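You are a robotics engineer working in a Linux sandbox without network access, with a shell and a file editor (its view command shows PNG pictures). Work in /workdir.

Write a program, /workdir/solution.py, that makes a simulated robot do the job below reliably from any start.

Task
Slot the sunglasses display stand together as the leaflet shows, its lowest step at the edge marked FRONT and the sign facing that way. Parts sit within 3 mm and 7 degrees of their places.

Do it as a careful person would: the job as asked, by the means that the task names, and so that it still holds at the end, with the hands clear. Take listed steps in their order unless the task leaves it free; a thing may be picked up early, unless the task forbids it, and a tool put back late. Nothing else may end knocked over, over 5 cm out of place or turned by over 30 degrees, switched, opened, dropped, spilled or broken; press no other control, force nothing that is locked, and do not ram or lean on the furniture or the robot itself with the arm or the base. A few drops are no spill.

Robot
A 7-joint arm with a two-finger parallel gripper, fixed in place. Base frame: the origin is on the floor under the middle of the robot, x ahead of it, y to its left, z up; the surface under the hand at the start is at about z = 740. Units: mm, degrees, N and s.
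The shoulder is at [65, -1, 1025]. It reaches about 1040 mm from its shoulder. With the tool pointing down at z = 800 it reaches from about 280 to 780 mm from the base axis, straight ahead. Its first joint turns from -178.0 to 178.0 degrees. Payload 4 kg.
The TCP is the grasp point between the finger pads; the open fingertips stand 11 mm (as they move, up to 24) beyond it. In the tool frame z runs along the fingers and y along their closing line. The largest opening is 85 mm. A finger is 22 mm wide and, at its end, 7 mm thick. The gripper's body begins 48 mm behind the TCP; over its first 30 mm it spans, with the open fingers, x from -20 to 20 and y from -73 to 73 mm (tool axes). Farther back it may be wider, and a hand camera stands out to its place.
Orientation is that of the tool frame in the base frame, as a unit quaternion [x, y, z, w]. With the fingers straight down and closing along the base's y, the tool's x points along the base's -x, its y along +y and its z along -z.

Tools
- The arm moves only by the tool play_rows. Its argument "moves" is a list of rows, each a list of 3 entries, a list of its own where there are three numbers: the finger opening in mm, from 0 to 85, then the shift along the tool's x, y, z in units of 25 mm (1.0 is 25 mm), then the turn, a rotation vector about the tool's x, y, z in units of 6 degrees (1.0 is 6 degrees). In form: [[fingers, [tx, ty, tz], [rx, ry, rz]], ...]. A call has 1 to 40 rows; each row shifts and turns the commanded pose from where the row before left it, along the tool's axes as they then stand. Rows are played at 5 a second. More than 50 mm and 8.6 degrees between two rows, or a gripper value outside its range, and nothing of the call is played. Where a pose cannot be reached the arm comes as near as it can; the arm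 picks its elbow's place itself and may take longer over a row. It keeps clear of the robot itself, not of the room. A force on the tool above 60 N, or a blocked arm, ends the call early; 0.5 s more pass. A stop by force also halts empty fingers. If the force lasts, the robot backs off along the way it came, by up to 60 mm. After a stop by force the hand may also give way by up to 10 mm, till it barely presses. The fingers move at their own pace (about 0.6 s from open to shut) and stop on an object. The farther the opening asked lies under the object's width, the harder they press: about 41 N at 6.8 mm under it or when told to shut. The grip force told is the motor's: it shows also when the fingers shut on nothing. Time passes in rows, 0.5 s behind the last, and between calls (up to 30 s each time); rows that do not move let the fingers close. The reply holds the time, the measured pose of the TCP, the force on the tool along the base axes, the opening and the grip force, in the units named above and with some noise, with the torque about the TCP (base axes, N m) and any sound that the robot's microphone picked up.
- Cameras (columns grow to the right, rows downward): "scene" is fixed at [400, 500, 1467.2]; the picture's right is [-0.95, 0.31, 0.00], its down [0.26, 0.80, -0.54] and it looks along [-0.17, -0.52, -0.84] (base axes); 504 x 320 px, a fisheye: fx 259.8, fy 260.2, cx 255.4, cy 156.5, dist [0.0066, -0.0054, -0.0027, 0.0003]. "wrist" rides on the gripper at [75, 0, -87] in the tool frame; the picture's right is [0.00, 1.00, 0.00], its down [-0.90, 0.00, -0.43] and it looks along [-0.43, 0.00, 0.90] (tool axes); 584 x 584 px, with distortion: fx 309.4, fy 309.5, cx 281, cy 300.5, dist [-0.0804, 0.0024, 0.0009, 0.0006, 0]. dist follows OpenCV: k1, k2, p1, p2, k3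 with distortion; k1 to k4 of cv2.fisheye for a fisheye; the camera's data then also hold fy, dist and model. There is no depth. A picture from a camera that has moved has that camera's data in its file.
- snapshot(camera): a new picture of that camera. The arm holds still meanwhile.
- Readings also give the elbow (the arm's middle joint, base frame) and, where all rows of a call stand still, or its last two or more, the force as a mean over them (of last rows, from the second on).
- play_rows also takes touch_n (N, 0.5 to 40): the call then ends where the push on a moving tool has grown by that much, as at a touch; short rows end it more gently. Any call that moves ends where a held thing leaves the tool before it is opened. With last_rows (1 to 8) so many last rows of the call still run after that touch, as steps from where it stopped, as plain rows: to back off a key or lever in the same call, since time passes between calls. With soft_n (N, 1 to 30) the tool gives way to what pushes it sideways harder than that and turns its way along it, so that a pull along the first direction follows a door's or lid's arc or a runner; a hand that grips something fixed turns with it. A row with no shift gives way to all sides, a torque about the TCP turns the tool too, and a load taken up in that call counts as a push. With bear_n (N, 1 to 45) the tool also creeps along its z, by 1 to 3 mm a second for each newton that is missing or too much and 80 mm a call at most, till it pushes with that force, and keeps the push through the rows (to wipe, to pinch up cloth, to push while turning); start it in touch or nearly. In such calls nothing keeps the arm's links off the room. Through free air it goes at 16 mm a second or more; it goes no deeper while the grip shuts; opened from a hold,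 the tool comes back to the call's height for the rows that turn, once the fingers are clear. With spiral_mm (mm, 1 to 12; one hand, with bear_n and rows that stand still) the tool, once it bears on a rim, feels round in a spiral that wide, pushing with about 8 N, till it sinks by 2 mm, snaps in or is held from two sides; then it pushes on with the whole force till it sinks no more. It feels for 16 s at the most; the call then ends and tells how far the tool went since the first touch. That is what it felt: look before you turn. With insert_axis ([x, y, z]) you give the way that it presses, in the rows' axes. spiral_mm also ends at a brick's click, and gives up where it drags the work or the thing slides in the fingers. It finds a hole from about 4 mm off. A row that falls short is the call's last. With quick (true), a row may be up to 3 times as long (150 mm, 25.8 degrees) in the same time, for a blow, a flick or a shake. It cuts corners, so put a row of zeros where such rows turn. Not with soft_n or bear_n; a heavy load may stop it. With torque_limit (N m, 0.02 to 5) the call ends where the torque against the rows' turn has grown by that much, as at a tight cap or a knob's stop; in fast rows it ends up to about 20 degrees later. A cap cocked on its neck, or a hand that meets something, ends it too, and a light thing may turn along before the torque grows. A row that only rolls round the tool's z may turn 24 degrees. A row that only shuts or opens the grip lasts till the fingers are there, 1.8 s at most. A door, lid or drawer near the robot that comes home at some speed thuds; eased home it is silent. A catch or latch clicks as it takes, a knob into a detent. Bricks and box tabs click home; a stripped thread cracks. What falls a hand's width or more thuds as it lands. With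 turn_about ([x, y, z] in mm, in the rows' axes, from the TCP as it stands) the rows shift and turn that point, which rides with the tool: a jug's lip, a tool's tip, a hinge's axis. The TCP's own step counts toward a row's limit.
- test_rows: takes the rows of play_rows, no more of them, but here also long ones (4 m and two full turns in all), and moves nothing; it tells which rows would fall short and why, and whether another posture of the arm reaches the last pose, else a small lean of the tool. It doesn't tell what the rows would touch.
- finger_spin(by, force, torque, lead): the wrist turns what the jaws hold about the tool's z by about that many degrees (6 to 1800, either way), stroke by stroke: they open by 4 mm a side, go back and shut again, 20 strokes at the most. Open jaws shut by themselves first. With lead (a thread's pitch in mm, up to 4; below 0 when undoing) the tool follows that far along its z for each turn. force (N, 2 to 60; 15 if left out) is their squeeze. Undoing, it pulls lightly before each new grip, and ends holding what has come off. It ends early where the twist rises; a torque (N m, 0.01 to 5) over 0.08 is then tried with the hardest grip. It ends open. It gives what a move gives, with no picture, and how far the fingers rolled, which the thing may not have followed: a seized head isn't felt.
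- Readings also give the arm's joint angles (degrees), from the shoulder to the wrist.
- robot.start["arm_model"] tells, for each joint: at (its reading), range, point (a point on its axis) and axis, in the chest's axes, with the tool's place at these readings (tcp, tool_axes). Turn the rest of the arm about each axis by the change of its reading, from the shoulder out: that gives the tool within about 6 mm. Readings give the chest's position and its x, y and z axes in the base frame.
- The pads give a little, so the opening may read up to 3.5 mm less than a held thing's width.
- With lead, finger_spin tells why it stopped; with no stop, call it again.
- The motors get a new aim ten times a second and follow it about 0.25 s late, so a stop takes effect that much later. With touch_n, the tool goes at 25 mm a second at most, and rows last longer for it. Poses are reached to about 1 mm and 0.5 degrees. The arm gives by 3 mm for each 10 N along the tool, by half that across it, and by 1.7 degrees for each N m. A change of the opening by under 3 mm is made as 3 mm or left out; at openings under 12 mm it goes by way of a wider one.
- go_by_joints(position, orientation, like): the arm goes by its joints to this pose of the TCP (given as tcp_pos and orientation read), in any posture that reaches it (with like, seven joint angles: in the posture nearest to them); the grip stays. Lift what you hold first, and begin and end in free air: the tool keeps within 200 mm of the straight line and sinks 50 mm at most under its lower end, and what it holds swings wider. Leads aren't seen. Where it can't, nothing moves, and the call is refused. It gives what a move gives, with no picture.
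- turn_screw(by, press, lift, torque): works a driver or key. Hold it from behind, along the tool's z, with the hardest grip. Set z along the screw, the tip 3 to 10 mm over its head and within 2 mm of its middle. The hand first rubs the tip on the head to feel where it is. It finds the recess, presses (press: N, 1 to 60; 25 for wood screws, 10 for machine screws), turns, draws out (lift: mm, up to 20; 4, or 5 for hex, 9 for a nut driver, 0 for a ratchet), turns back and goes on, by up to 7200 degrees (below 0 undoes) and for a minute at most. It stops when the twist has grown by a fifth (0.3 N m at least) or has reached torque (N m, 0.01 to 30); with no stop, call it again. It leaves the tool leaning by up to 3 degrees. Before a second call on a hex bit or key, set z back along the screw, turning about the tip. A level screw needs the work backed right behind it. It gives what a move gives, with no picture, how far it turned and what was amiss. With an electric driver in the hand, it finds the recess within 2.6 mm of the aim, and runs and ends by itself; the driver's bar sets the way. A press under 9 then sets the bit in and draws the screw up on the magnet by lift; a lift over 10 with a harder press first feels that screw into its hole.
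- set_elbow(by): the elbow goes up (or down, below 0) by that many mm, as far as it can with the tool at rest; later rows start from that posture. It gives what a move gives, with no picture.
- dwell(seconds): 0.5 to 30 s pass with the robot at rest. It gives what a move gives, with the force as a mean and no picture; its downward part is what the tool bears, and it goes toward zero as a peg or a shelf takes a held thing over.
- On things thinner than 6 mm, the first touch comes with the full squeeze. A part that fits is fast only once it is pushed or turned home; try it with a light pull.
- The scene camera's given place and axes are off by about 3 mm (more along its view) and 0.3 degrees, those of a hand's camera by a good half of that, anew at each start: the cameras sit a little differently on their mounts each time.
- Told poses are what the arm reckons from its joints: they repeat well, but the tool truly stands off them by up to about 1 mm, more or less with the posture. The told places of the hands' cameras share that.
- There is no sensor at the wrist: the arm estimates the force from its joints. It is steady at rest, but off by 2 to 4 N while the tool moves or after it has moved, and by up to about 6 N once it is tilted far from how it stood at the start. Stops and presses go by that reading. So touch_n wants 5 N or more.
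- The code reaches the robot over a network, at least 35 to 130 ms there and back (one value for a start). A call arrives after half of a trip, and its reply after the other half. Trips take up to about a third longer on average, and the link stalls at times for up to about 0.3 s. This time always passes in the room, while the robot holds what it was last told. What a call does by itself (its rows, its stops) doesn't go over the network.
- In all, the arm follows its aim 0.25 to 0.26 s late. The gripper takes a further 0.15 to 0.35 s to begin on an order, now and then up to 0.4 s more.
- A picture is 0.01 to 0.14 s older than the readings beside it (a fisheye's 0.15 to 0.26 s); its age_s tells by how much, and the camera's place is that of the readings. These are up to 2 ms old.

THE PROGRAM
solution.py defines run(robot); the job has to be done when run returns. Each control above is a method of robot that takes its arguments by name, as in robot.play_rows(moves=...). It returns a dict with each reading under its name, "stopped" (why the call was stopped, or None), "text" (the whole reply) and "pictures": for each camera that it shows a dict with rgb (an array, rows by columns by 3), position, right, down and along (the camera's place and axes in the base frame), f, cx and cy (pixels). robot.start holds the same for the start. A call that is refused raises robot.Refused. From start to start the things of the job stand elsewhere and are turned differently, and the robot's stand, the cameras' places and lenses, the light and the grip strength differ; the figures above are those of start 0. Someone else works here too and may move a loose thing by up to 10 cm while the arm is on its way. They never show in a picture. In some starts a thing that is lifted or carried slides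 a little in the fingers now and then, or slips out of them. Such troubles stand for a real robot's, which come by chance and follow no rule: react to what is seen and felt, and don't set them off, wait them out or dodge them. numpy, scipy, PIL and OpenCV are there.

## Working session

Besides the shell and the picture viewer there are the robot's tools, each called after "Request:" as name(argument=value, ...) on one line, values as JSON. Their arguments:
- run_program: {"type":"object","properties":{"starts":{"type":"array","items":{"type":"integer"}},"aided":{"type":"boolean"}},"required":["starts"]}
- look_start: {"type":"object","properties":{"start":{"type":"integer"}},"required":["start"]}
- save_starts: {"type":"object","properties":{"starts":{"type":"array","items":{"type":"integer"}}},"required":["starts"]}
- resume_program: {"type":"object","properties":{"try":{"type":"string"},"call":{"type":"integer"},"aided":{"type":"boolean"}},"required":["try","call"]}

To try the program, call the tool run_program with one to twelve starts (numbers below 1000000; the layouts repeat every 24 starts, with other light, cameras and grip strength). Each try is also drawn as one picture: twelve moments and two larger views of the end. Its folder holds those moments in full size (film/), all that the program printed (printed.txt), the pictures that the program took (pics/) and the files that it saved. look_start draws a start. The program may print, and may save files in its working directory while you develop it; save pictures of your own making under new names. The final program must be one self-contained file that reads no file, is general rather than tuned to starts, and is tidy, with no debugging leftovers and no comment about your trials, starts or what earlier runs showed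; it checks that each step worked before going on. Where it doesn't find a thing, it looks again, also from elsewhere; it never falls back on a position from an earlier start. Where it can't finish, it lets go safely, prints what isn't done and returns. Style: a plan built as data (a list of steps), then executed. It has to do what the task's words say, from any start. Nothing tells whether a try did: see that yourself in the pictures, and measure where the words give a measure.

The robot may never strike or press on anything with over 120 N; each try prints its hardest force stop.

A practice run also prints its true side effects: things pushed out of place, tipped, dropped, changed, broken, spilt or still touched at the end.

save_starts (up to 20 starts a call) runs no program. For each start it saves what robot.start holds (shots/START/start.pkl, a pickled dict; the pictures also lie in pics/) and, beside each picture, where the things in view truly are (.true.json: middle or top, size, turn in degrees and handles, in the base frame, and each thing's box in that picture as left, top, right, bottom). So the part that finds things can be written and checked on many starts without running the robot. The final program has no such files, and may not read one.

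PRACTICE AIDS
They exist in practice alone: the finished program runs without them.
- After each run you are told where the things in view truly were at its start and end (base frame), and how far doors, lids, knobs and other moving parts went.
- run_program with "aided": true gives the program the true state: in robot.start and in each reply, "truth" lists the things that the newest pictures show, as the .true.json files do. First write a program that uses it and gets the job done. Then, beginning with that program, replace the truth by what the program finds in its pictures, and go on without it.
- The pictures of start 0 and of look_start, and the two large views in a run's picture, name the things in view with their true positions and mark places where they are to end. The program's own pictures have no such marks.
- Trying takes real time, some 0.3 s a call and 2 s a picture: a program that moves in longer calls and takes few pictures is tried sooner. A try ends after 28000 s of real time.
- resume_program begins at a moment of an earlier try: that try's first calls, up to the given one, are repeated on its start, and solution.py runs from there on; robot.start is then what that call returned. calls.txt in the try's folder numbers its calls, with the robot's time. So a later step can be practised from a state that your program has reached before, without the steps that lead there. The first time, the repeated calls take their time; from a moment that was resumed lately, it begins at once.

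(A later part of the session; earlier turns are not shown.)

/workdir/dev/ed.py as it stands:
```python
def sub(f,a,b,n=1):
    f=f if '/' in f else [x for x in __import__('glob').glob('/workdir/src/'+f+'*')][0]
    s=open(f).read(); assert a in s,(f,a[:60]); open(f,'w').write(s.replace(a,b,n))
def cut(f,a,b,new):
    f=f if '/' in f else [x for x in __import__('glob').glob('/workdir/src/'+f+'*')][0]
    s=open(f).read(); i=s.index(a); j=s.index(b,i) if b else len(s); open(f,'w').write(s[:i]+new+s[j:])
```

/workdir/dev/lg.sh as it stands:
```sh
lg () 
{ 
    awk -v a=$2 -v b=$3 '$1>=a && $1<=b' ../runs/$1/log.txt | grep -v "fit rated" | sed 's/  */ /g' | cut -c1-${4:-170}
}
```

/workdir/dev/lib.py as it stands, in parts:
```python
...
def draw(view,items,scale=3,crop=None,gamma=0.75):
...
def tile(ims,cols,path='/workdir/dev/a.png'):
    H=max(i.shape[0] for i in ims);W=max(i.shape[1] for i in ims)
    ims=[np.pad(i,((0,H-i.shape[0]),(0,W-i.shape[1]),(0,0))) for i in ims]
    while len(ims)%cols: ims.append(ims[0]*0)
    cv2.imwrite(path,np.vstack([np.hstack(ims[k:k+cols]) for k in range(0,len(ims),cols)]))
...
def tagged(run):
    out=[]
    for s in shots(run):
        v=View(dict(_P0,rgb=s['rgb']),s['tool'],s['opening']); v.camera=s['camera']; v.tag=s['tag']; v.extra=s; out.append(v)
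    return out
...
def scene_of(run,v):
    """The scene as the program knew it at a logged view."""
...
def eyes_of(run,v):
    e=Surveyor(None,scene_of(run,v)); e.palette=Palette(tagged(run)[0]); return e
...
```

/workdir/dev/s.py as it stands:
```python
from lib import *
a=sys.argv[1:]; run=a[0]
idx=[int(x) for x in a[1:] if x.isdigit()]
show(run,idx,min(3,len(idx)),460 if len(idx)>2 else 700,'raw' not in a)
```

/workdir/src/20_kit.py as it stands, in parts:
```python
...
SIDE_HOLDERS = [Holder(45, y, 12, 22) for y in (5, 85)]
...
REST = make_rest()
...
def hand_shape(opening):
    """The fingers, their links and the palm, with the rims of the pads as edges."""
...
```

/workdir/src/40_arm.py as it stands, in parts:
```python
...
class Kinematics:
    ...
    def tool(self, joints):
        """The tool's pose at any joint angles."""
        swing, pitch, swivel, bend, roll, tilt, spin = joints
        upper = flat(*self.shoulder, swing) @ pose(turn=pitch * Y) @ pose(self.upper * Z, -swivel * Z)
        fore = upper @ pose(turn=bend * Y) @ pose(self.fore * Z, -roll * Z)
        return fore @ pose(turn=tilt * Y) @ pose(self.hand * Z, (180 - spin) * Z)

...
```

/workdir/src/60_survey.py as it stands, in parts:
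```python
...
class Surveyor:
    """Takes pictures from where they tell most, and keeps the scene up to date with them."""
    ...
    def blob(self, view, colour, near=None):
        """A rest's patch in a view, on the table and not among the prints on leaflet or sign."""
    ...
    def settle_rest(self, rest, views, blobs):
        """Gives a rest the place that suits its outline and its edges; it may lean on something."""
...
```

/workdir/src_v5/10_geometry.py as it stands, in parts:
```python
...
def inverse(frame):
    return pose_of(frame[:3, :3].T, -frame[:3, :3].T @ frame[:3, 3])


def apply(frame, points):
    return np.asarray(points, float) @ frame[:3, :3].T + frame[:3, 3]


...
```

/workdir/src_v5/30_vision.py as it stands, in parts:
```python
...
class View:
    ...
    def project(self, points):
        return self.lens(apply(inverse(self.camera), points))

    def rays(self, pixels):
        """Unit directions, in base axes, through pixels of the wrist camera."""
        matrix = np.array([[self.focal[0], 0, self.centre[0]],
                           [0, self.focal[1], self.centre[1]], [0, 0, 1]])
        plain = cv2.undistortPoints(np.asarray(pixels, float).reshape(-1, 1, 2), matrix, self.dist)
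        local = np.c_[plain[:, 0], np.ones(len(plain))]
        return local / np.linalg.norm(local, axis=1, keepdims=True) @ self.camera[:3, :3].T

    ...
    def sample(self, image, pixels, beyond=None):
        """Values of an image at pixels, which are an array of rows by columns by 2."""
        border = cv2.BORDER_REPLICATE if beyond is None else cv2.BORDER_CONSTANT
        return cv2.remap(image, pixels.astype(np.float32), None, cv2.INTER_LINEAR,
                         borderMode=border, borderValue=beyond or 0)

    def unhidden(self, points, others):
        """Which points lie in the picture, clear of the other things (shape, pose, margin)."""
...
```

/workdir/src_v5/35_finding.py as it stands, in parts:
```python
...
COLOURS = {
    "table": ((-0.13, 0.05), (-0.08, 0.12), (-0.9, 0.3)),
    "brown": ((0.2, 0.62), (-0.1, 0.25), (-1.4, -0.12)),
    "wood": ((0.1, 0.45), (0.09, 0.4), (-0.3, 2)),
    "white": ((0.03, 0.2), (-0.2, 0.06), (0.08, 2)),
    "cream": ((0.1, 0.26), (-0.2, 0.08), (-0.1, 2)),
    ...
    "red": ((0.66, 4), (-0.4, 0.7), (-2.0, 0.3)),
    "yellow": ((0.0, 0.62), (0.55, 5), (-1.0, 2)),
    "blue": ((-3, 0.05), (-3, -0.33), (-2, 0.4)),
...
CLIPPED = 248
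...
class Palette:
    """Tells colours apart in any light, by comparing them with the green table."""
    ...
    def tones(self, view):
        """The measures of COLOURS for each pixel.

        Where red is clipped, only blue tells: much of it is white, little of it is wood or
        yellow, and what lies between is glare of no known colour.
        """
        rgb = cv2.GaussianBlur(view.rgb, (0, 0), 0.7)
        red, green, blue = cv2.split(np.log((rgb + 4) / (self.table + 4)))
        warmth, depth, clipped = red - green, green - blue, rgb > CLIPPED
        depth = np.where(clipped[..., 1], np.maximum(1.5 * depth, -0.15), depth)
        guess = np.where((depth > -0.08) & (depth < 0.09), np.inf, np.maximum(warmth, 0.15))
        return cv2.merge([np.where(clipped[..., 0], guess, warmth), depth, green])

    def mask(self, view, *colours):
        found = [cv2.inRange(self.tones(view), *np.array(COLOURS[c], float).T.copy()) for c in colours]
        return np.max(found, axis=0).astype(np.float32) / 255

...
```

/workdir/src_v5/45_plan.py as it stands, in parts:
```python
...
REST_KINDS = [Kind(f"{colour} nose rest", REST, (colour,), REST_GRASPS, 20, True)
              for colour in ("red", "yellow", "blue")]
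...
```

```bash
cd /workdir/dev; cat > t.py <<'Q'
from lib import *
run='032_start125'; vs=tagged(run); e=eyes_of(run,vs[26]); print(e.palette.table)
rest=[p for p in e.scene.loose if p.kind is REST_KINDS[1]][0]
ims=[]
for i in (26,27,28,29,30,38):
    v=vs[i]; u=v.project(np.array([678,387,755.])).astype(int); b=e.blob(v,'yellow')
    t=e.palette.tones(v)
    for d in ((0,0),(0,-15),(0,15)): print(i,v.rgb[u[1]+d[1],u[0]],t[u[1]+d[1],u[0]],end=' | ')
    print(b and b.area)
    sl=np.s_[u[1]-60:u[1]+60,u[0]-60:u[0]+60]; m=e.palette.mask(v,'yellow')[sl]; w=e.palette.mask(v,'wood')[sl]
    ims+=[cv2.resize(np.vstack([v.rgb[sl][...,::-1],np.dstack([m*0,m*255,w*255])]).astype('u1'),None,fx=2,fy=2)]
w=np.array([(x,y,752.) for x in range(600,680,5) for y in range(150,200,5)])
for i in (31,32,33,35,36): 
    v=vs[i]; print(np.percentile(v.sample(v.rgb,v.project(w)[None])[0],50,axis=0),np.percentile(v.sample(e.palette.tones(v),v.project(w)[None])[0],(10,50,90),axis=0).T.ravel())
tile(ims,6)
Q
python3 t.py
```

```text
[163. 172. 151.]
26 [247. 221. 106.] [0.16 0.59 0.25] | 26 [244. 222. 104.] [0.15 0.61 0.25] | 26 [247. 221. 108.] [0.16 0.57 0.25] | 2468
27 [222. 209. 131.] [0.12 0.32 0.19] | 27 [229. 210. 135.] [0.13 0.31 0.19] | 27 [222. 208. 131.] [0.12 0.32 0.18] | 446
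28 [248. 224. 129.] [0.15 0.41 0.26] | 28 [249. 222. 123.] [0.16 0.45 0.25] | 28 [245. 215. 121.] [0.19 0.43 0.22] | None
29 [250. 233. 122.] [0.15 0.5  0.3 ] | 29 [249. 228. 118.] [0.14 0.52 0.28] | 29 [249. 234. 128.] [0.15 0.46 0.3 ] | None
30 [241. 195. 106.] [0.26 0.48 0.12] | 30 [238. 196. 106.] [0.25 0.47 0.12] | 30 [241. 184.  91.] [0.31 0.57 0.07] | 1397
38 [245. 238. 157.] [0.08 0.28 0.32] | 38 [242. 232. 156.] [0.09 0.26 0.3 ] | 38 [246. 234. 149.] [0.1  0.31 0.3 ] | 462
[240.38 193.28 137.17] [0.24 0.27 0.29 0.18 0.21 0.22 0.08 0.11 0.15]
[249.9  208.81 151.71] [0.2  0.23 0.27 0.16 0.18 0.2  0.15 0.19 0.22]
[228.99 195.99 146.25] [0.17 0.2  0.24 0.14 0.16 0.18 0.09 0.13 0.17]
[234.54 191.5  139.81] [ 0.15  0.22  0.26 -0.07  0.16  0.19 -1.22  0.1   0.18]
[215.19 171.83 122.67] [ 0.13  0.27  0.28 -0.04  0.19  0.21 -1.   -0.    0.07]
```

View /workdir/dev/a.png

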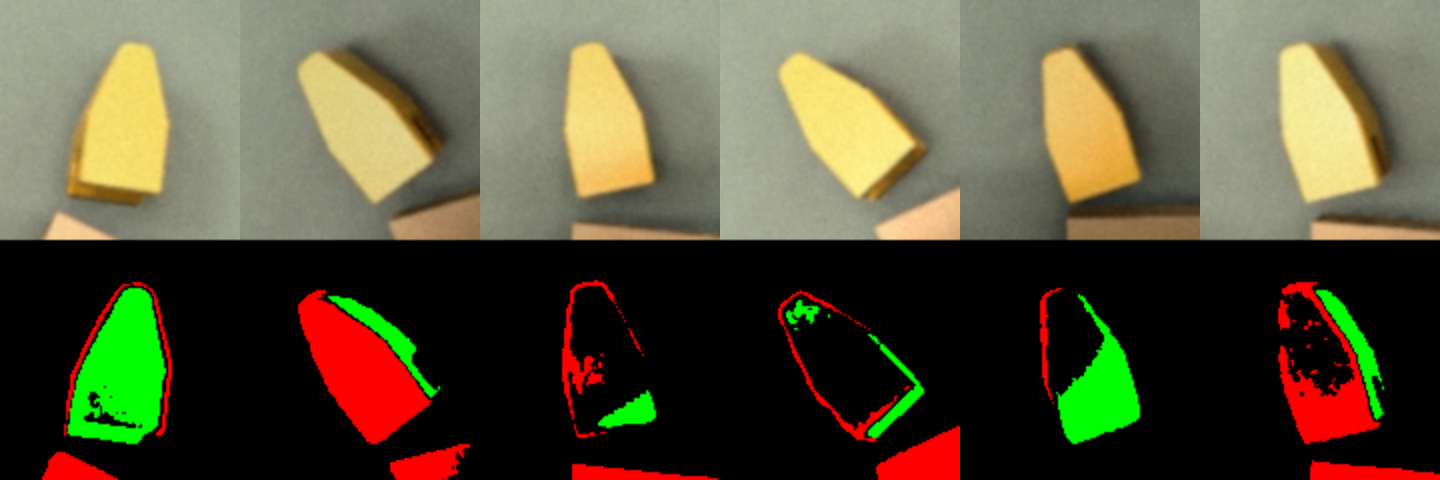

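```bash
cd /workdir/dev; cat > st.py <<'Q'
from lib import *
from multiprocessing import Pool
def one(run):
    try: vs=tagged(run)
    except Exception: return []
    if len(vs)<10: return []
    pal=Palette(vs[0]); out=[]
    for i,v in enumerate(vs):
        if not v.tag.startswith(('take','look_at<looks<inspect_rest','look_at<survey')): continue
        th=v.extra['things']; hid=[(globals()[n],p,2.0) for n,p,k,l in th if len(globals()[n].points)]+[(hand_shape(round(v.opening)),v.tool,4.0)]
        t=pal.tones(v)
        for j,(n,p,k,l) in enumerate(th):
            if n=='REST' and not v.tag.startswith('look_at<survey'):
                c=apply(p,REST.middle); P=c+(apply(p,REST.skin)-c)*np.random.default_rng(0).uniform(.2,.7,(len(REST.skin),1))
                if np.linalg.norm(c-v.eye)>260: continue
                seen=v.unhidden(P,[h for h in hid if h[1] is not p])
                if seen.mean()>.9: out.append((run,i,k.split()[0],v.sample(t,v.project(P[seen])[None])[0]))
            if n.endswith('BOARD'):
                P=apply(p,np.c_[np.random.default_rng(i).uniform(-118,118,(1500,2)),np.full(1500,12.3)])
                seen=v.unhidden(P,[(s,q,8.) for s,q,m in hid if q is not p])
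                if seen.sum()>300:
                    u=v.project(P[seen]).round().astype(int); out.append((run,i,'wood',t[u[:,1],u[:,0]]))
    return out
if __name__=='__main__':
    runs=[d.split('/')[-1] for d in sorted(glob.glob('../runs/02[16]_*')+glob.glob('../runs/032_*'))]
    with Pool(2) as P: R=sum(P.map(one,runs,1),[])
    pickle.dump(R,open('tones.pkl','wb'))
Q
python3 st.py; cat > t.py <<'Q'
from lib import *
R=pickle.load(open('tones.pkl','rb'))
def cls(t,c): lo,hi=np.array(COLOURS[c]).T; return ((t>=lo)&(t<=hi)).all(1)
for c in ('red','yellow','blue'):
    rows=sorted([(cls(t,c).mean(),r,i,np.nanmedian(t[~cls(t,c)],0) if (~cls(t,c)).any() else 0) for r,i,k,t in R if k==c],key=lambda x:x[0])
    print(c,len(rows),np.percentile([x[0] for x in rows],(5,10,25,50)))
    seen={}
    for x in rows:
        if x[0]<.6 and seen.setdefault(x[1],0)<2: seen[x[1]]+=1; print('  ',round(x[0],2),*x[1:])
for a,b in ((.13,.22),(.16,.24),(.2,.28)):
    f=lambda t:(t[:,1]-t[:,0]>a)&(t[:,1]>b)&(t[:,2]>-.1)&(t[:,0]>0.0)
    rows=sorted([(round(f(t).mean(),3),r[4:],i) for r,i,k,t in R if k=='wood'])[::-1]; seen=set(); o=[]
    for x in rows:
        if x[1] not in seen: seen.add(x[1]); o.append(x)
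    print(a,b,[(float(x),y,z) for x,y,z in o[:9]]); print(np.percentile([(f(t)|cls(t,'yellow')).mean() for r,i,k,t in R if k=='yellow'],(2,5,10,25,50)))
Q
python3 t.py 2>&1 | grep -v Warn
```

```text
  rows=sorted([(cls(t,c).mean(),r,i,np.nanmedian(t[~cls(t,c)],0) if (~cls(t,c)).any() else 0) for r,i,k,t in R if k==c],key=lambda x:x[0])
red 171 [0.34 0.51 0.81 0.99]
   0.0 032_start23 28 [  inf -0.06 -0.31]
   0.0 032_start23 35 [  inf -0.06 -0.19]
   0.04 032_start17 39 [  inf -0.06 -0.23]
   0.22 032_start16 26 [ 0.57 -0.09 -0.12]
   0.25 032_start128 31 [  inf -0.07 -0.27]
   0.3 032_start17 34 [  inf  0.01 -0.77]
   0.39 021_start11 64 [  inf -0.07 -0.26]
   0.4 026_start111 28 [  inf -0.01 -0.59]
   0.4 032_start16 28 [ 0.03  0.01 -0.43]
   0.43 026_start4 41 [ 0.04  0.01 -0.29]
   0.46 032_start125 149 [ 0.62 -0.06 -0.35]
   0.49 026_start4 42 [ 0.04  0.01 -0.4 ]
   0.51 026_start11 17 [ 0.6   0.22 -0.41]
   0.54 026_start138 19 [  inf -0.02 -0.47]
   0.55 026_start102 43 [  inf  0.05 -0.97]
   0.56 032_start128 17 [ 1.63  0.26 -2.36]
yellow 298 [0.01 0.04 0.12 0.97]
   0.0 032_start125 61 [0.17 0.46 0.16]
   0.0 032_start125 72 [0.11 0.43 0.26]
   0.02 021_start11 121 [0.15 0.24 0.18]
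   0.02 026_start11 37 [0.15 0.29 0.18]
   0.03 021_start11 120 [0.15 0.41 0.18]
   0.03 026_start11 49 [0.15 0.17 0.18]
   0.05 026_start111 36 [0.15 0.39 0.22]
   0.06 026_start138 19 [0.15 0.44 0.32]
   0.07 026_start138 35 [0.21 0.48 0.2 ]
   0.12 026_start111 21 [0.23 0.48 0.04]
   0.19 032_start19 38 [0.29 0.37 0.19]
   0.5 026_start117 46 [0.26 0.42 0.23]
   0.54 032_start19 40 [ 0.07  0.08 -0.29]
   0.57 026_start102 38 [0.15 0.27 0.24]
   0.6 032_start128 15 [0.15 0.3  0.34]
blue 253 [0.66 0.77 0.92 0.99]
   0.05 026_start102 67 [-0.   -0.29  0.14]
   0.42 032_start109 48 [ 0.   -0.01 -0.34]
   0.53 032_start16 49 [-0.04 -0.32  0.19]
   0.55 021_start13 55 [ 0.   -0.01 -0.09]
   0.59 021_start3 15 [ 0.09 -0.31 -1.  ]
   0.59 021_start3 22 [ 0.11 -0.3  -0.95]
   0.59 026_start117 35 [ 0.11 -0.32 -0.73]
0.13 0.22 [(0.136, 'start111', 33), (0.085, 'start20', 42), (0.063, 'start11', 156), (0.002, 'start6', 70), (0.002, 'start17', 57), (0.0, 'start9', 52), (0.0, 'start4', 293), (0.0, 'start3', 102), (0.0, 'start23', 81)]
[0.46 0.6  0.82 0.99 1.  ]
0.16 0.24 [(0.018, 'start111', 33), (0.002, 'start20', 42), (0.002, 'start11', 185), (0.0, 'start9', 52), (0.0, 'start6', 92), (0.0, 'start4', 293), (0.0, 'start3', 102), (0.0, 'start23', 81), (0.0, 'start19', 56)]
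[0.22 0.37 0.69 0.98 1.  ]
0.2 0.28 [(0.0, 'start9', 52), (0.0, 'start6', 92), (0.0, 'start4', 293), (0.0, 'start3', 102), (0.0, 'start23', 81), (0.0, 'start20', 61), (0.0, 'start19', 56), (0.0, 'start17', 75), (0.0, 'start16', 64)]
[0.07 0.18 0.37 0.97 1.  ]
```

```bash
cd /workdir/dev; cat > p.py <<'Q'
from ed import *
cut('35','''        Where red is clipped, only blue''','    def mask(','''        Where red is clipped, the other two tell: little green is red, much blue is white, little
        blue is wood or yellow, and what lies between is glare of no known colour. Yellow that
        is washed out by glare still differs from wood in being less red.
        """
        rgb = cv2.GaussianBlur(view.rgb, (0, 0), 0.7)
        red, green, blue = cv2.split(np.log((rgb + 4) / (self.table + 4)))
        warmth, depth, clipped = red - green, green - blue, rgb > CLIPPED
        depth = np.where(clipped[..., 1], np.maximum(1.5 * depth, -0.15), depth)
        guess = np.where((depth > -0.08) & (depth < 0.09), np.inf, np.maximum(warmth, 0.15))
        guess[(green < -0.1) & (depth < 0.09)] = 1
        warmth = np.where(clipped[..., 0], guess, warmth)
        depth[(warmth > 0) & (depth > np.maximum(warmth + 0.155, 0.24)) & (green > -0.1)] += 0.5
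        return cv2.merge([warmth, depth, green])

''')
Q
python3 p.py; cat > t.py <<'Q'
from lib import *
from multiprocessing import Pool
def one(run):
    vs=tagged(run)
    if len(vs)<10: return ''
    pal=Palette(vs[0]); bad=[]; n=0; miss=0
    for i,v in enumerate(vs[8:],8):
        sc=scene_of(run,v) if sum(1 for t in v.extra['things'] if t[2] and not t[3])<=9 else None
        e=Surveyor(None,sc); e.palette=pal
        for k in REST_KINDS[:2]:
            known=[t for t in sc.things if t.kind is k]
            if not known or v.extra['load'] and v.extra['load'][0]=='REST': continue
            b=e.blob(v,k.colours[0]); n+=1
            if b and np.linalg.norm(np.cross(known[0].middle-v.eye,v.rays(b.centre)[0]))>20: bad.append((i,k.name[0],b.area))
    return f'{run} {n} {bad}'
runs=[d.split('/')[-1] for d in sorted(glob.glob('../runs/026_*')+glob.glob('../runs/032_*'))]
with Pool(2) as P:
    for l in P.map(one,runs,1): print(l[:300])
Q
python3 t.py
```

```text
026_start1 94 []
026_start102 236 [(100, 'y', 129)]
026_start11 206 [(40, 'y', 430), (41, 'y', 506), (42, 'y', 266)]
026_start111 92 []
026_start117 111 []
026_start138 96 [(53, 'y', 227)]

026_start4 130 []
032_start109 152 []
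032_start125 444 []
032_start128 122 []
032_start16 98 []
032_start17 126 []
032_start19 88 []
032_start20 108 []
032_start23 129 [(34, 'y', 131), (42, 'y', 187), (50, 'y', 191), (53, 'y', 713), (73, 'y', 200)]
```

```bash
cd /workdir/dev; cat > t.py <<'Q'
from lib import *
ims=[]
for run,idx in (('026_start102',[100]),('026_start138',[53]),('032_start23',[34,42,53,73])):
    vs=tagged(run); pal=Palette(vs[0])
    for i in idx:
        v=vs[i]; e=Surveyor(None,scene_of(run,v)); e.palette=pal; b=e.blob(v,'yellow')
        im=v.rgb[...,::-1].astype('u1').copy(); cv2.circle(im,tuple(b.centre.astype(int)),22,(255,0,255),2); ims.append(cv2.resize(im,(440,440)))
        u=b.centre.astype(int); print(run,i,v.rgb[u[1],u[0]],pal.tones(v)[u[1],u[0]])
tile(ims,3)
Q
python3 t.py
```

```text
026_start102 100 [144.  95.  43.] [ 0.41  0.57 -0.71]
026_start138 53 [152.  97.  40.] [ 0.42  0.6  -0.52]
032_start23 34 [131.  90.  40.] [ 0.43  0.58 -0.64]
032_start23 42 [129.  88.  36.] [ 0.43  0.63 -0.66]
032_start23 53 [149. 103.  45.] [ 0.42  0.59 -0.51]
032_start23 73 [132.  91.  40.] [ 0.42  0.59 -0.64]
```

View /workdir/dev/a.png

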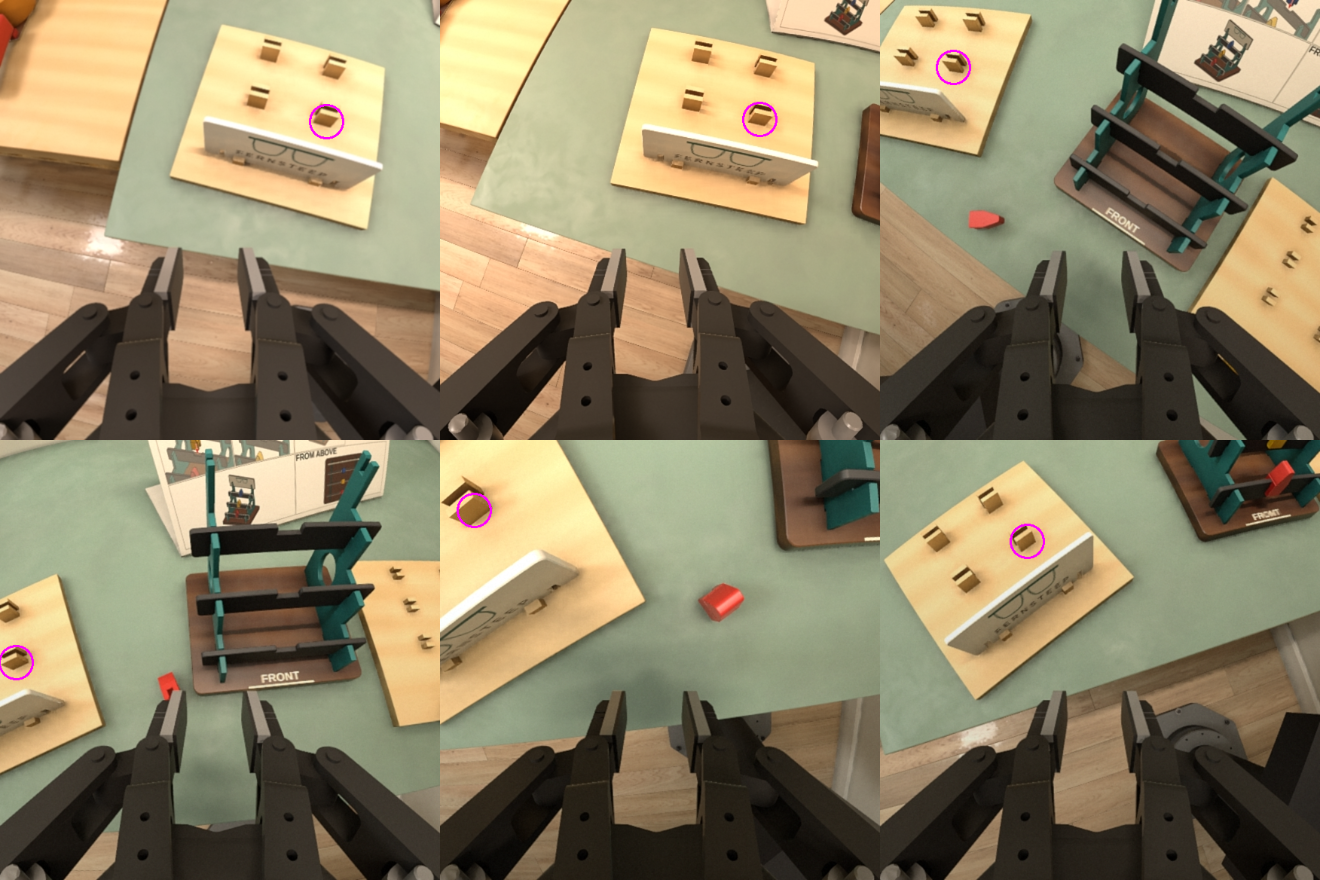

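```bash
cd /workdir/dev; cat > t.py <<'Q'
from lib import *
R=pickle.load(open('tones.pkl','rb'))
t=np.vstack([t for r,i,k,t in R if k=='yellow']); t=t[np.isfinite(t).all(1)&(t[:,1]>.4)]
for lo in np.arange(-1.4,.3,.2):
    s=t[(t[:,2]>lo)&(t[:,2]<lo+.2)]; print(round(lo,1),len(s),np.percentile(s[:,0],(5,50,95)),np.percentile(s[:,1],(5,25,50,95)),np.percentile(s[:,1]-s[:,0],(5,25,50)))
# the blocks' faces
out=[]
for run in ('026_start102','026_start138','032_start23','032_start17','032_start128','032_start109','026_start111'):
    vs=tagged(run); pal=Palette(vs[0]); acc=[]
    for v in vs[20:]:
        for n,p,k,l in v.extra['things']:
            if n=='SIDE_BOARD':
                P=apply(p,[(i*45+x,h.y+j*11.7,z) for h in SIDE_HOLDERS for i in(-1,1) for j in(-1,1) for x in range(-9,10,3) for z in range(15,32,3)])
                seen=v.unhidden(P,[(globals()[a],b,0.05 if b is p else 3.) for a,b,_,_ in v.extra['things'] if len(globals()[a].points)]+[(hand_shape(round(v.opening)),v.tool,8.)])
                if seen.any(): acc.append(v.sample(pal.tones(v),v.project(P[seen])[None])[0])
    a=np.vstack(acc); a=a[np.isfinite(a).all(1)&(a[:,2]>-1)]; print(run,len(a),np.percentile(a[:,1],(50,90,99)),np.percentile(a[:,1]-a[:,0],(50,90,99)),np.median(a[a[:,1]>np.percentile(a[:,1],95)],0))
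Q
python3 t.py
```

```text
-1.4 51 [0.43 0.54 0.61] [1.11 1.43 1.58 2.06] [0.69 0.91 1.1 ]
-1.2 120 [0.41 0.5  0.56] [1.01 1.35 1.84 2.4 ] [0.61 0.9  1.35]
-1.0 168 [0.34 0.47 0.53] [0.83 1.28 1.73 2.53] [0.45 0.86 1.24]
-0.8 424 [0.31 0.39 0.49] [0.82 1.1  1.35 2.34] [0.5  0.74 0.97]
-0.6 2283 [0.32 0.39 0.46] [0.88 1.48 1.65 2.11] [0.56 1.06 1.25]
-0.4 5109 [0.31 0.38 0.44] [0.82 1.39 1.57 2.13] [0.5  1.   1.19]
-0.2 6474 [0.24 0.36 0.4 ] [0.68 1.08 1.39 2.18] [0.37 0.75 1.03]
-0.0 12254 [0.15 0.27 0.37] [0.44 0.55 0.76 1.66] [0.25 0.34 0.49]
0.2 6937 [0.11 0.15 0.31] [0.41 0.46 0.54 0.82] [0.25 0.32 0.38]
026_start102 3819 [0.17 0.35 0.53] [-0.05  0.02  0.12] [ 0.39  0.49 -0.66]
026_start138 931 [0.29 0.54 0.63] [0.   0.12 0.19] [ 0.44  0.6  -0.61]
032_start23 2313 [0.3  0.54 0.62] [-0.02  0.13  0.19] [ 0.43  0.59 -0.67]
032_start17 2110 [0.19 0.43 0.47] [-0.05  0.05  0.08] [ 0.39  0.46 -0.64]
032_start128 2521 [0.23 0.45 0.49] [-0.04  0.06  0.1 ] [ 0.4   0.48 -0.52]
032_start109 2983 [0.25 0.44 0.5 ] [-0.06  0.06  0.1 ] [ 0.4   0.48 -0.48]
026_start111 992 [0.41 0.5  0.54] [0.03 0.09 0.12] [ 0.42  0.53 -0.66]
```

```bash
cd /workdir/dev; cat > p.py <<'Q'
from ed import *
sub('35','(0.55, 5)','(0.72, 5)')
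sub('35','& (green > -0.1)] += 0.5','& (green > -0.25)] += 0.5')
Q
python3 p.py; cat > t.py <<'Q'
from lib import *
from multiprocessing import Pool
def one(run):
    vs=tagged(run)
    if len(vs)<10: return ''
    pal=Palette(vs[0]); bad=[]; res=[]
    for i,v in enumerate(vs[8:],8):
        sc=scene_of(run,v)
        e=Surveyor(None,sc); e.palette=pal
        for k in REST_KINDS:
            known=[t for t in sc.things if t.kind is k]
            if not known or v.extra['load'] and v.extra['load'][0]=='REST': continue
            b=e.blob(v,k.colours[0])
            if b and np.linalg.norm(np.cross(known[0].middle-v.eye,v.rays(b.centre)[0]))>20: bad.append((i,k.name[0],b.area))
        # pairs of close looks at a rest
        if 'inspect_rest' in v.tag and 'inspect_rest' in vs[i-1].tag and len(res)<14:
            rs=[t for t in sc.loose if t.shape is REST]
            aim=lambda w,t: abs(np.linalg.norm(t.middle-w.eye)-190)+200*abs(apply(inverse(w.camera),t.middle)[1]/190+.28)
            r=min(rs,key=lambda t:aim(v,t))
            if aim(vs[i-1],r)>40: continue
            two=[vs[i-1],v]; bl=[b for w in two if (b:=e.blob(w,r.kind.colours[0]))]
            res.append(r.kind.name[0]+('-' if len(bl)<2 else '+' if e.settle_rest(r,two,bl) else 'x'))
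    return f'{run} {bad} '+' '.join(res)
runs=[d.split('/')[-1] for d in sorted(glob.glob('../runs/026_*')+glob.glob('../runs/032_*'))]
with Pool(2) as P:
    for l in P.map(one,runs,1): print(l[:300])
Q
time python3 t.py
```

```text
026_start1 [] r+ y+ b+
026_start102 [] b+ y+ r+ r+ r+ y+ b+ b+ b+ b+ b+ b+ b+
026_start11 [(40, 'y', 443), (41, 'y', 502), (42, 'y', 257)] b+ r+ y+ y+ y+ y+ y+ b+
026_start111 [] y+ r+ y+ y+ y+ b+
026_start117 [] r+ b+ r+ y+ y+ y+ b+
026_start138 [] b+ r+ y+ y+ y+

026_start4 [] r+ r+ r+ y+ b+
032_start109 [] r+ y+ b+ b+ b+
032_start125 [] b+ y+ y+ y+ y+ y+ y+ y+ y+ y+ y+ y+ y+ y+
032_start128 [] y+ r+ r+ b+
032_start16 [] r+ r+ y+ b+ b+ b+
032_start17 [] b+ r+ r+ r+ r+ y+ y+ b+ b+
032_start19 [] r+ b+ b+ y+ y+ y+
032_start20 [] y+
032_start23 [] r+ r+ r+ r+ r+ r+ r+ r+ y+ b+ b+
real	2m17.158s
user	4m27.232s
sys	0m2.628s
```

```bash
cd /workdir/dev; python3 s.py 032_start109 6 7 8; . lg.sh; lg 032_start109 40 60 190 | grep -v "fit \(find\|spot\)"
```

```text
 40.3 went 1 [315. 450. 874.] q [59. 38. -2. 86. 2. 56. -1.] w 29.7
 40.3 look#5 calibrate<survey<carry_out
 46.0 went 1 [368. 462. 874.] q [ 47. 44. -17. 77. 13. 62. 80.] w 29.7
 46.0 look#6 calibrate<survey<carry_out
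 46.0 calib [0.42 0.98 0.54] [-0.02 -0.01 -0. ] [335.21 483.87 740. ] -45.0
 46.0 survey [('base', [335.0, 484.0], -45), ('wall', [751.0, 69.0], -45), ('leaflet', [529.0, 599.0], -29), ('rail board', [539.0, 284.0], -51), ('side board', [60.0, 746.0], -40)] [('sign'
 46.0 slow survey 6.5
 46.0 transfer left side lean [25. 0.] > [25. 0.] w 24 40 tcp in part [ 66. -1. 162.] lift [ 0. 0. 32.] to stand [285. 534. 747.] up [0. 0. 1.]
 50.3 grip 40 -> 39.5 0.0
 56.9 went 2 [ 97. 687. 969.] q [102. 43. 16. 63. 7. 57. -45.] w 39.5
 56.9 look#7 take<carry<advance
 56.9 fit take SIDE 1 [-0.78 -0.09 -0.01 0.26 -0.04 0.25] 291 0.91 0.53 ok
```

View /workdir/runs/032_start109/film.png

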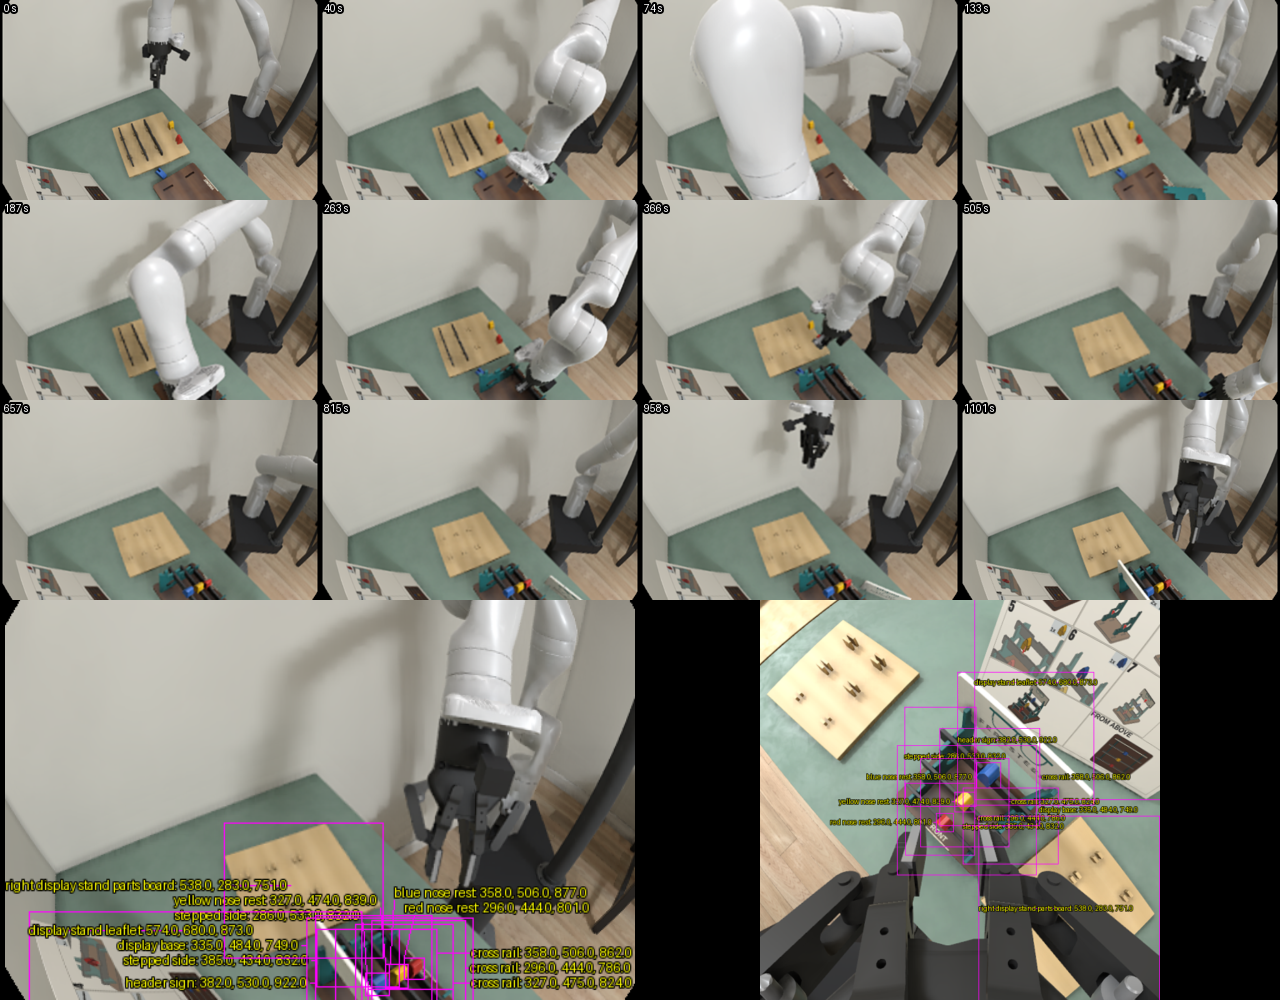

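```bash
cd /workdir/dev; . lg.sh; lg 032_start109 625 1010 175 | grep -v "fit \(find\|spot\|shows\)\|swing\|SWING\|went\|slow\|look_at<survey\|survey \[" | head -90
```

```text
 628.0 look#52 accept<put<carry
 628.0 DONE blue nose rest
 641.4 look#53 look_at<looks<inspect_plate
 649.0 look#54 look_at<looks<inspect_plate
 649.0 plate_places sign 2 [1.84, 1.84, 1.83] [ 9.8 684.8 785.7] [-0. 0.01 1. ]
 649.0 settle sign True [ 9.8 684.8 785.7] up [-0. 0.01 1. ]
 649.0 transfer sign lean [-0. -1.] > [0. 0.] w 6 18 tcp in part [ 0. 0. 61.] lift [ 0. 0. 32.] to stand [382. 530. 889.] up [0. 0. 1.]
 653.0 grip 18 -> 18.5 0.0
 661.3 look#55 take<carry<advance
 661.3 fit take SIGN 1 [-1.78 -0.18 0.01 0.15 0.02 -0.14] 128 0.95 0.96 ok
 665.0 play glide<feel<take 11 z 813.7 aim 813.7 F [-0.5, -0.9, 1.9] w 18.5 0.0 []
 666.2 grip 0 -> 5.9 30.5
 668.1 play glide<feel<lift 6 z 846.0 aim 845.7 F [0.4, 0.5, -2.5] w 5.9 0.1 []
 668.1 TROUBLE expect_load<take<carry<advance the sign is not in the fingers
 669.5 grip 18 -> 17.9 0.1
 670.6 grip 30 -> 30.0 0.0
 714.1 look#59 look_at<looks<inspect_plate
 740.3 look#60 look_at<looks<inspect_plate
 740.3 plate_places sign 2 [1.62, 1.6, 1.57] [ 9.5 685.4 784.3] [-0.01 0. 1. ]
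 740.3 settle sign True [ 9.5 685.4 784.3] up [-0.01 0. 1. ]
 740.3 transfer sign lean [1. 0.] > [0. 0.] w 6 18 tcp in part [-0. -0. 61.] lift [ 0. 0. 32.] to stand [382. 530. 889.] up [0. 0. 1.]
 744.9 grip 18 -> 17.9 0.1
 755.1 look#61 take<carry<advance
 755.1 fit take SIGN 1 [-0.55 0.4 -0. 0.53 0. -0.43] 168 0.97 0.34 ok
 759.0 play glide<feel<take 11 z 811.6 aim 812.3 F [0.4, 0.0, 1.9] w 17.9 0.1 []
 760.2 grip 0 -> 5.9 30.6
 762.1 play glide<feel<lift 6 z 844.0 aim 844.3 F [0.3, 0.5, -2.2] w 5.9 30.4 []
 762.1 took True
 767.7 look#62 aim_at<put<carry
 767.7 fit hold [-0. 0.04 0.01 0.01 -0.32 0.27] 54 0.44 0.14
 767.7 fit hold [-1.79 0.31 2.31 0.41 -5.64 0.04] 54 0.94 0.95
 767.7 hold [-1.79 0.31 2.31] [ 0.41 -5.64 0.04]
 767.7 fit measure_spot BASE 9 [-1. -0.31 0. 0. 0. 0.41] 1089 0.4 0.32 BAD
 767.7 TROUBLE measure_spot<aim_at<put<carry the stand is not where it was
 772.9 look#63 aim_at<put<free_hand
 772.9 fit hold [ 0.01 -0.06 0.04 0.02 -0.61 -0.21] 54 0.91 0.92
 772.9 hold [ 0.01 -0.06 0.04] [ 0.02 -0.61 -0.21]
 772.9 fit measure_spot RAIL_BOARD 1 [1.02 0.2 0. 0. 0. 0.01] 209 0.73 0.62 ok
 778.8 play glide<feel<lower 12 stopped in row 5: the force on the tool changed by as much as was aske z 825.1 aim 803.0 F [0.2, 0.5, 1.6] w 5.9 30.1 []
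 780.1 play glide<lower<put 3 z 825.2 aim 821.1 F [1.1, 1.1, 7.3] w 5.9 30.0 []
 781.0 play glide<lower<put 2 z 825.2 aim 824.5 F [1.5, 1.6, 3.8] w 5.9 30.2 []
 781.0 lower False above home 10.2
 783.0 look#64 aim_at<put<free_hand
 783.0 fit hold [-0.14 0.02 0.06 -0. -1.38 0.3 ] 55 0.96 0.97
 783.0 hold [-0.14 0.02 0.06] [-0. -1.38 0.3 ]
 783.0 fit measure_spot RAIL_BOARD 1 [-0.22 -0.24 0. 0. 0. -0.04] 204 0.73 0.62 ok
 784.9 NOT REACHED move<put<free_hand [5.8 0.3] [568.2 308.6 834.7] [567.53 307.6 829.07] [ 30.6 50.2 7. 69.1 -14.8 62.8 109.5] [ 27.23 50.6 0. 69.18 -8.73 61.66 105.72] chest
 784.9 TROUBLE move<put<free_hand<carry_out the hand did not get to its place
 784.9 unwinding [ 31. 50. 7. 69. -15. 63. 110.]
 786.3 UNWOUND [ 27. 47. -1. 64. -8. 70. 104.]
 803.7 play glide<feel<let_down 25 stopped in row 9: the force on the tool changed by as much as was aske z 813.0 aim 740.0 F [-1.6, -0.6, 1.2] w 5.9 31.1 []
 805.6 grip 18 -> 17.9 0.0
 810.2 grip 30 -> 30.0 0.0
 822.3 plate_places sign 3 [1.62, 1.62, 1.62] [145.9 463. 773.3] [0.02 0.01 1. ]
 851.5 look#68 look_at<looks<inspect_plate
 855.3 look#69 look_at<looks<inspect_plate
 855.3 plate_places sign 2 [1.64, 1.63, 1.63] [146.5 464. 772.6] [ 0. -0.03 1. ]
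 855.3 settle sign True [146.5 464. 772.6] up [ 0. -0.03 1. ]
 855.3 transfer sign lean [-6. 2.] > [-6. 0.] w 6 18 tcp in part [ 1. 0. 61.] lift [ 0. 0. 32.] to stand [382. 530. 889.] up [0. 0. 1.]
 860.0 grip 18 -> 17.9 0.0
 868.5 look#70 take<carry<advance
 868.5 fit take SIGN 1 [ 0.15 -0.54 0. -0.31 -0. -0.04] 132 0.99 0.93 ok
 872.2 play glide<feel<take 11 z 799.8 aim 800.5 F [0.6, -0.5, 1.5] w 17.9 0.2 []
 873.4 grip 0 -> 5.9 30.6
 875.4 play glide<feel<lift 6 stopped in row 6: the held thing left the tool; the commanded pose is z 833.0 aim 832.5 F [-0.2, -0.5, -2.9] w 0.0 26.4 []
 875.4 TROUBLE feel<lift<take<carry a move was stopped in row 6: the held thing left the tool; the commanded pose is now the measured one
 876.6 grip 18 -> 17.9 0.2
 877.8 grip 30 -> 30.0 0.0
 888.4 plate_places sign 3 [1.52, 1.43, 1.39] [147.1 464. 771.7] [ 0.01 -0.01 1. ]
 920.3 look#74 look_at<looks<inspect_plate
 924.1 look#75 look_at<looks<inspect_plate
 924.1 plate_places sign 2 [1.68, 1.68, 1.67] [149.2 463.8 772.9] [0. 0. 1.]
 924.1 settle sign True [149.2 463.8 772.9] up [-0. -0. 1.]
 924.1 transfer sign lean [18. -0.] > [18. 0.] w 6 18 tcp in part [ 4. -0. 60.] lift [ 0. 0. 32.] to stand [382. 530. 889.] up [0. 0. 1.]
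 928.9 grip 18 -> 17.9 0.1
 933.0 look#76 take<carry<advance
 933.0 fit take SIGN 1 [-0.47 0.28 0. -0.17 -0. -0.06] 120 1.0 1.0 ok
 937.4 play glide<feel<take 11 z 799.5 aim 800.2 F [0.2, 0.2, 0.6] w 17.9 0.0 []
 938.8 grip 0 -> 5.9 30.0
 940.7 play glide<feel<lift 6 z 832.1 aim 832.2 F [1.8, 0.2, -2.0] w 5.9 30.5 []
 940.7 took True
 942.3 play glide<reach<follow 4 stopped in row 4: the held thing left the tool; the commanded pose is z 858.8 aim 859.2 F [1.3, -1.0, -1.9] w 0.0 25.7 []
 942.3 TROUBLE reach<follow<travel<aim_at a move was stopped in row 4: the held thing left the tool; the commanded pose is now the measured one
 943.5 grip 18 -> 17.9 0.0
 944.7 grip 30 -> 30.0 0.2
 957.9 plate_places sign 3 [1.82, 1.79, 1.76] [148.6 461.2 774.5] [ 0.01 -0. 1. ]
 992.1 look#80 look_at<looks<inspect_plate
 996.1 look#81 look_at<looks<inspect_plate
 996.1 plate_places sign 2 [1.64, 1.64, 1.63] [149.8 460.9 772.8] [ 0. -0. 1.]
 996.1 settle sign True [149.8 460.9 772.8] up [-0. 0. 1.]
```

```bash
cd /workdir/dev; . lg.sh; lg 032_start128 575 760 175 | grep -v "fit \(find\|spot\|shows\)\|swing\|SWING\|went\|slow\|look_at<survey\|survey \[" | head -50
```

```text
 576.9 look#47 look_at<looks<inspect_plate
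 576.9 plate_places sign 2 [1.35, 1.35, 1.35] [168.5 568.6 784.1] [0. 0.01 1. ]
 576.9 settle sign True [168.5 568.6 784.1] up [0. 0.01 1. ]
 576.9 transfer sign lean [-0. 1.] > [0. 0.] w 6 18 tcp in part [-0. -0. 61.] lift [ 0. 0. 32.] to stand [523. 460. 889.] up [0. 0. 1.]
 581.6 grip 18 -> 18.5 0.0
 584.3 look#48 take<carry<advance
 584.3 fit take SIGN 1 [ 3.39 -0.11 -0.02 -0.21 0.01 0.09] 129 0.95 0.95 ok
 588.0 play glide<feel<take 11 z 811.4 aim 812.1 F [-0.7, -1.7, 3.4] w 18.5 0.0 []
 589.2 grip 0 -> 6.0 38.1
 591.1 play glide<feel<lift 6 z 844.3 aim 844.1 F [0.9, 0.2, -1.4] w 6.0 38.4 []
 591.1 took True
 592.9 play glide<reach<follow 7 stopped in row 6: the held thing left the tool; the commanded pose is z 905.4 aim 917.9 F [-0.8, -0.8, 1.1] w 0.0 28.9 []
 592.9 TROUBLE reach<follow<travel<aim_at a move was stopped in row 6: the held thing left the tool; the commanded pose is now the measured one
 594.1 grip 18 -> 17.9 0.1
 595.3 grip 30 -> 30.0 0.0
 603.9 plate_places sign 3 [1.58, 1.56, 1.37] [241.2 539.4 766.9] [ 0. -0.94 0.35]
 629.1 look#52 look_at<looks<inspect_plate
 634.4 look#53 look_at<looks<inspect_plate
 634.4 plate_places sign 2 [1.46, 1.46, 1.44] [241.6 539.3 765.4] [ 0. -0.95 0.31]
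 634.4 settle sign True [241.6 539.3 765.4] up [ 0. -0.95 0.31]
 634.4 transfer sign lean [-40. 18.] > [50. -0.] w 66 80 tcp in part [-39. -21. 33.] lift [ 0. 0. 32.] to holder [248. 600. 844.] up [-1. 0. 0.]
 639.3 grip 80 -> 80.3 0.1
 644.2 look#54 take<carry<advance
 644.2 fit take SIGN 1 [ 0.63 0.35 0.33 0.12 0.23 -0.01] 174 0.72 0.43 ok
 648.0 play glide<feel<take 11 z 785.0 aim 785.3 F [-0.2, 0.9, 3.5] w 80.3 0.0 []
 649.9 play glide<feel<graze 6 stopped in row 6: the force on the tool changed by as much as was aske z 782.1 aim 776.9 F [-0.1, 0.7, 5.3] w 80.3 0.3 []
 651.5 grazed z 786.4 [1.1, -0.6, 2.7]
 653.5 grip 0 -> 0.0 32.4
 653.5 TROUBLE expect_load<take<carry<advance the sign is not in the fingers
 654.9 grip 80 -> 80.3 0.0
 657.1 play glide<free_hand<carry_out 5 z 816.0 aim 816.3 F [1.2, -0.1, 1.8] w 80.3 0.0 []
 658.5 grip 30 -> 30.4 0.0
 669.9 plate_places sign 3 [1.82, 1.81, 1.81] [236.7 528.1 755.1] [-0. 1. 0.]
 697.4 look#58 look_at<looks<inspect_plate
 710.8 look#59 look_at<looks<inspect_plate
 710.8 plate_places sign 2 [1.69, 1.68, 1.68] [237.6 527.7 754.9] [ 0. -1. -0.]
 710.8 settle sign True [237.5 527.7 755. ] up [ 0. -1. -0.]
 710.8 transfer sign lean [-30. -0.] > [60. -0.] w 66 80 tcp in part [ 19. -21. 33.] lift [ 0. 0. 32.] to holder [274. 715. 844.] up [-1. 0. 0.]
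 716.1 grip 80 -> 80.0 0.1
 725.2 look#60 take<carry<advance
 725.2 fit take SIGN 1 [-0.47 -0.37 -0.1 0.03 -0.12 -0.09] 159 0.92 0.81 ok
 729.0 play glide<feel<take 11 z 775.3 aim 775.7 F [-0.4, 0.1, 3.9] w 80.0 0.2 []
 731.3 play glide<feel<graze 7 stopped in row 7: the force on the tool changed by as much as was aske z 768.9 aim 766.7 F [-0.1, -1.2, 4.6] w 80.0 0.3 []
 734.5 grazed z 773.5 [0.7, -0.5, 2.5]
 736.2 grip 0 -> 66.0 39.9
 738.1 play glide<feel<lift 6 z 805.8 aim 805.5 F [0.6, -0.6, 0.2] w 66.0 39.6 []
 738.1 took True
 754.1 look#61 aim_at<put<carry
 754.1 fit hold [-0.14 0.38 0.38 -0.42 -0.19 -0.14] 134 0.89 0.74
 754.1 fit hold [-0.58 0.32 0.79 -0.51 -0.12 -0.08] 135 0.87 0.65
```

```bash
cd /workdir/dev; python3 - <<'Q'
from lib import *
vs=tagged('032_start109'); ims=[]
for i in (62,63,64,len(vs)-5):
    v=vs[i]; e=v.extra; items=[(globals()[n],p) for n,p,k,l in e['things'] if len(globals()[n].points)]
    if e['load']: items.append((globals()[e['load'][0]],v.tool@e['load'][1]))
    ims.append(cv2.resize(draw(v,items,2,None,1),(640,640),interpolation=cv2.INTER_AREA)); print(i,v.tag)
tile(ims,2)
Q
```

```text
62 aim_at<put<carry
63 aim_at<put<free_hand
64 aim_at<put<free_hand
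85 look_at<looks<confirm
```

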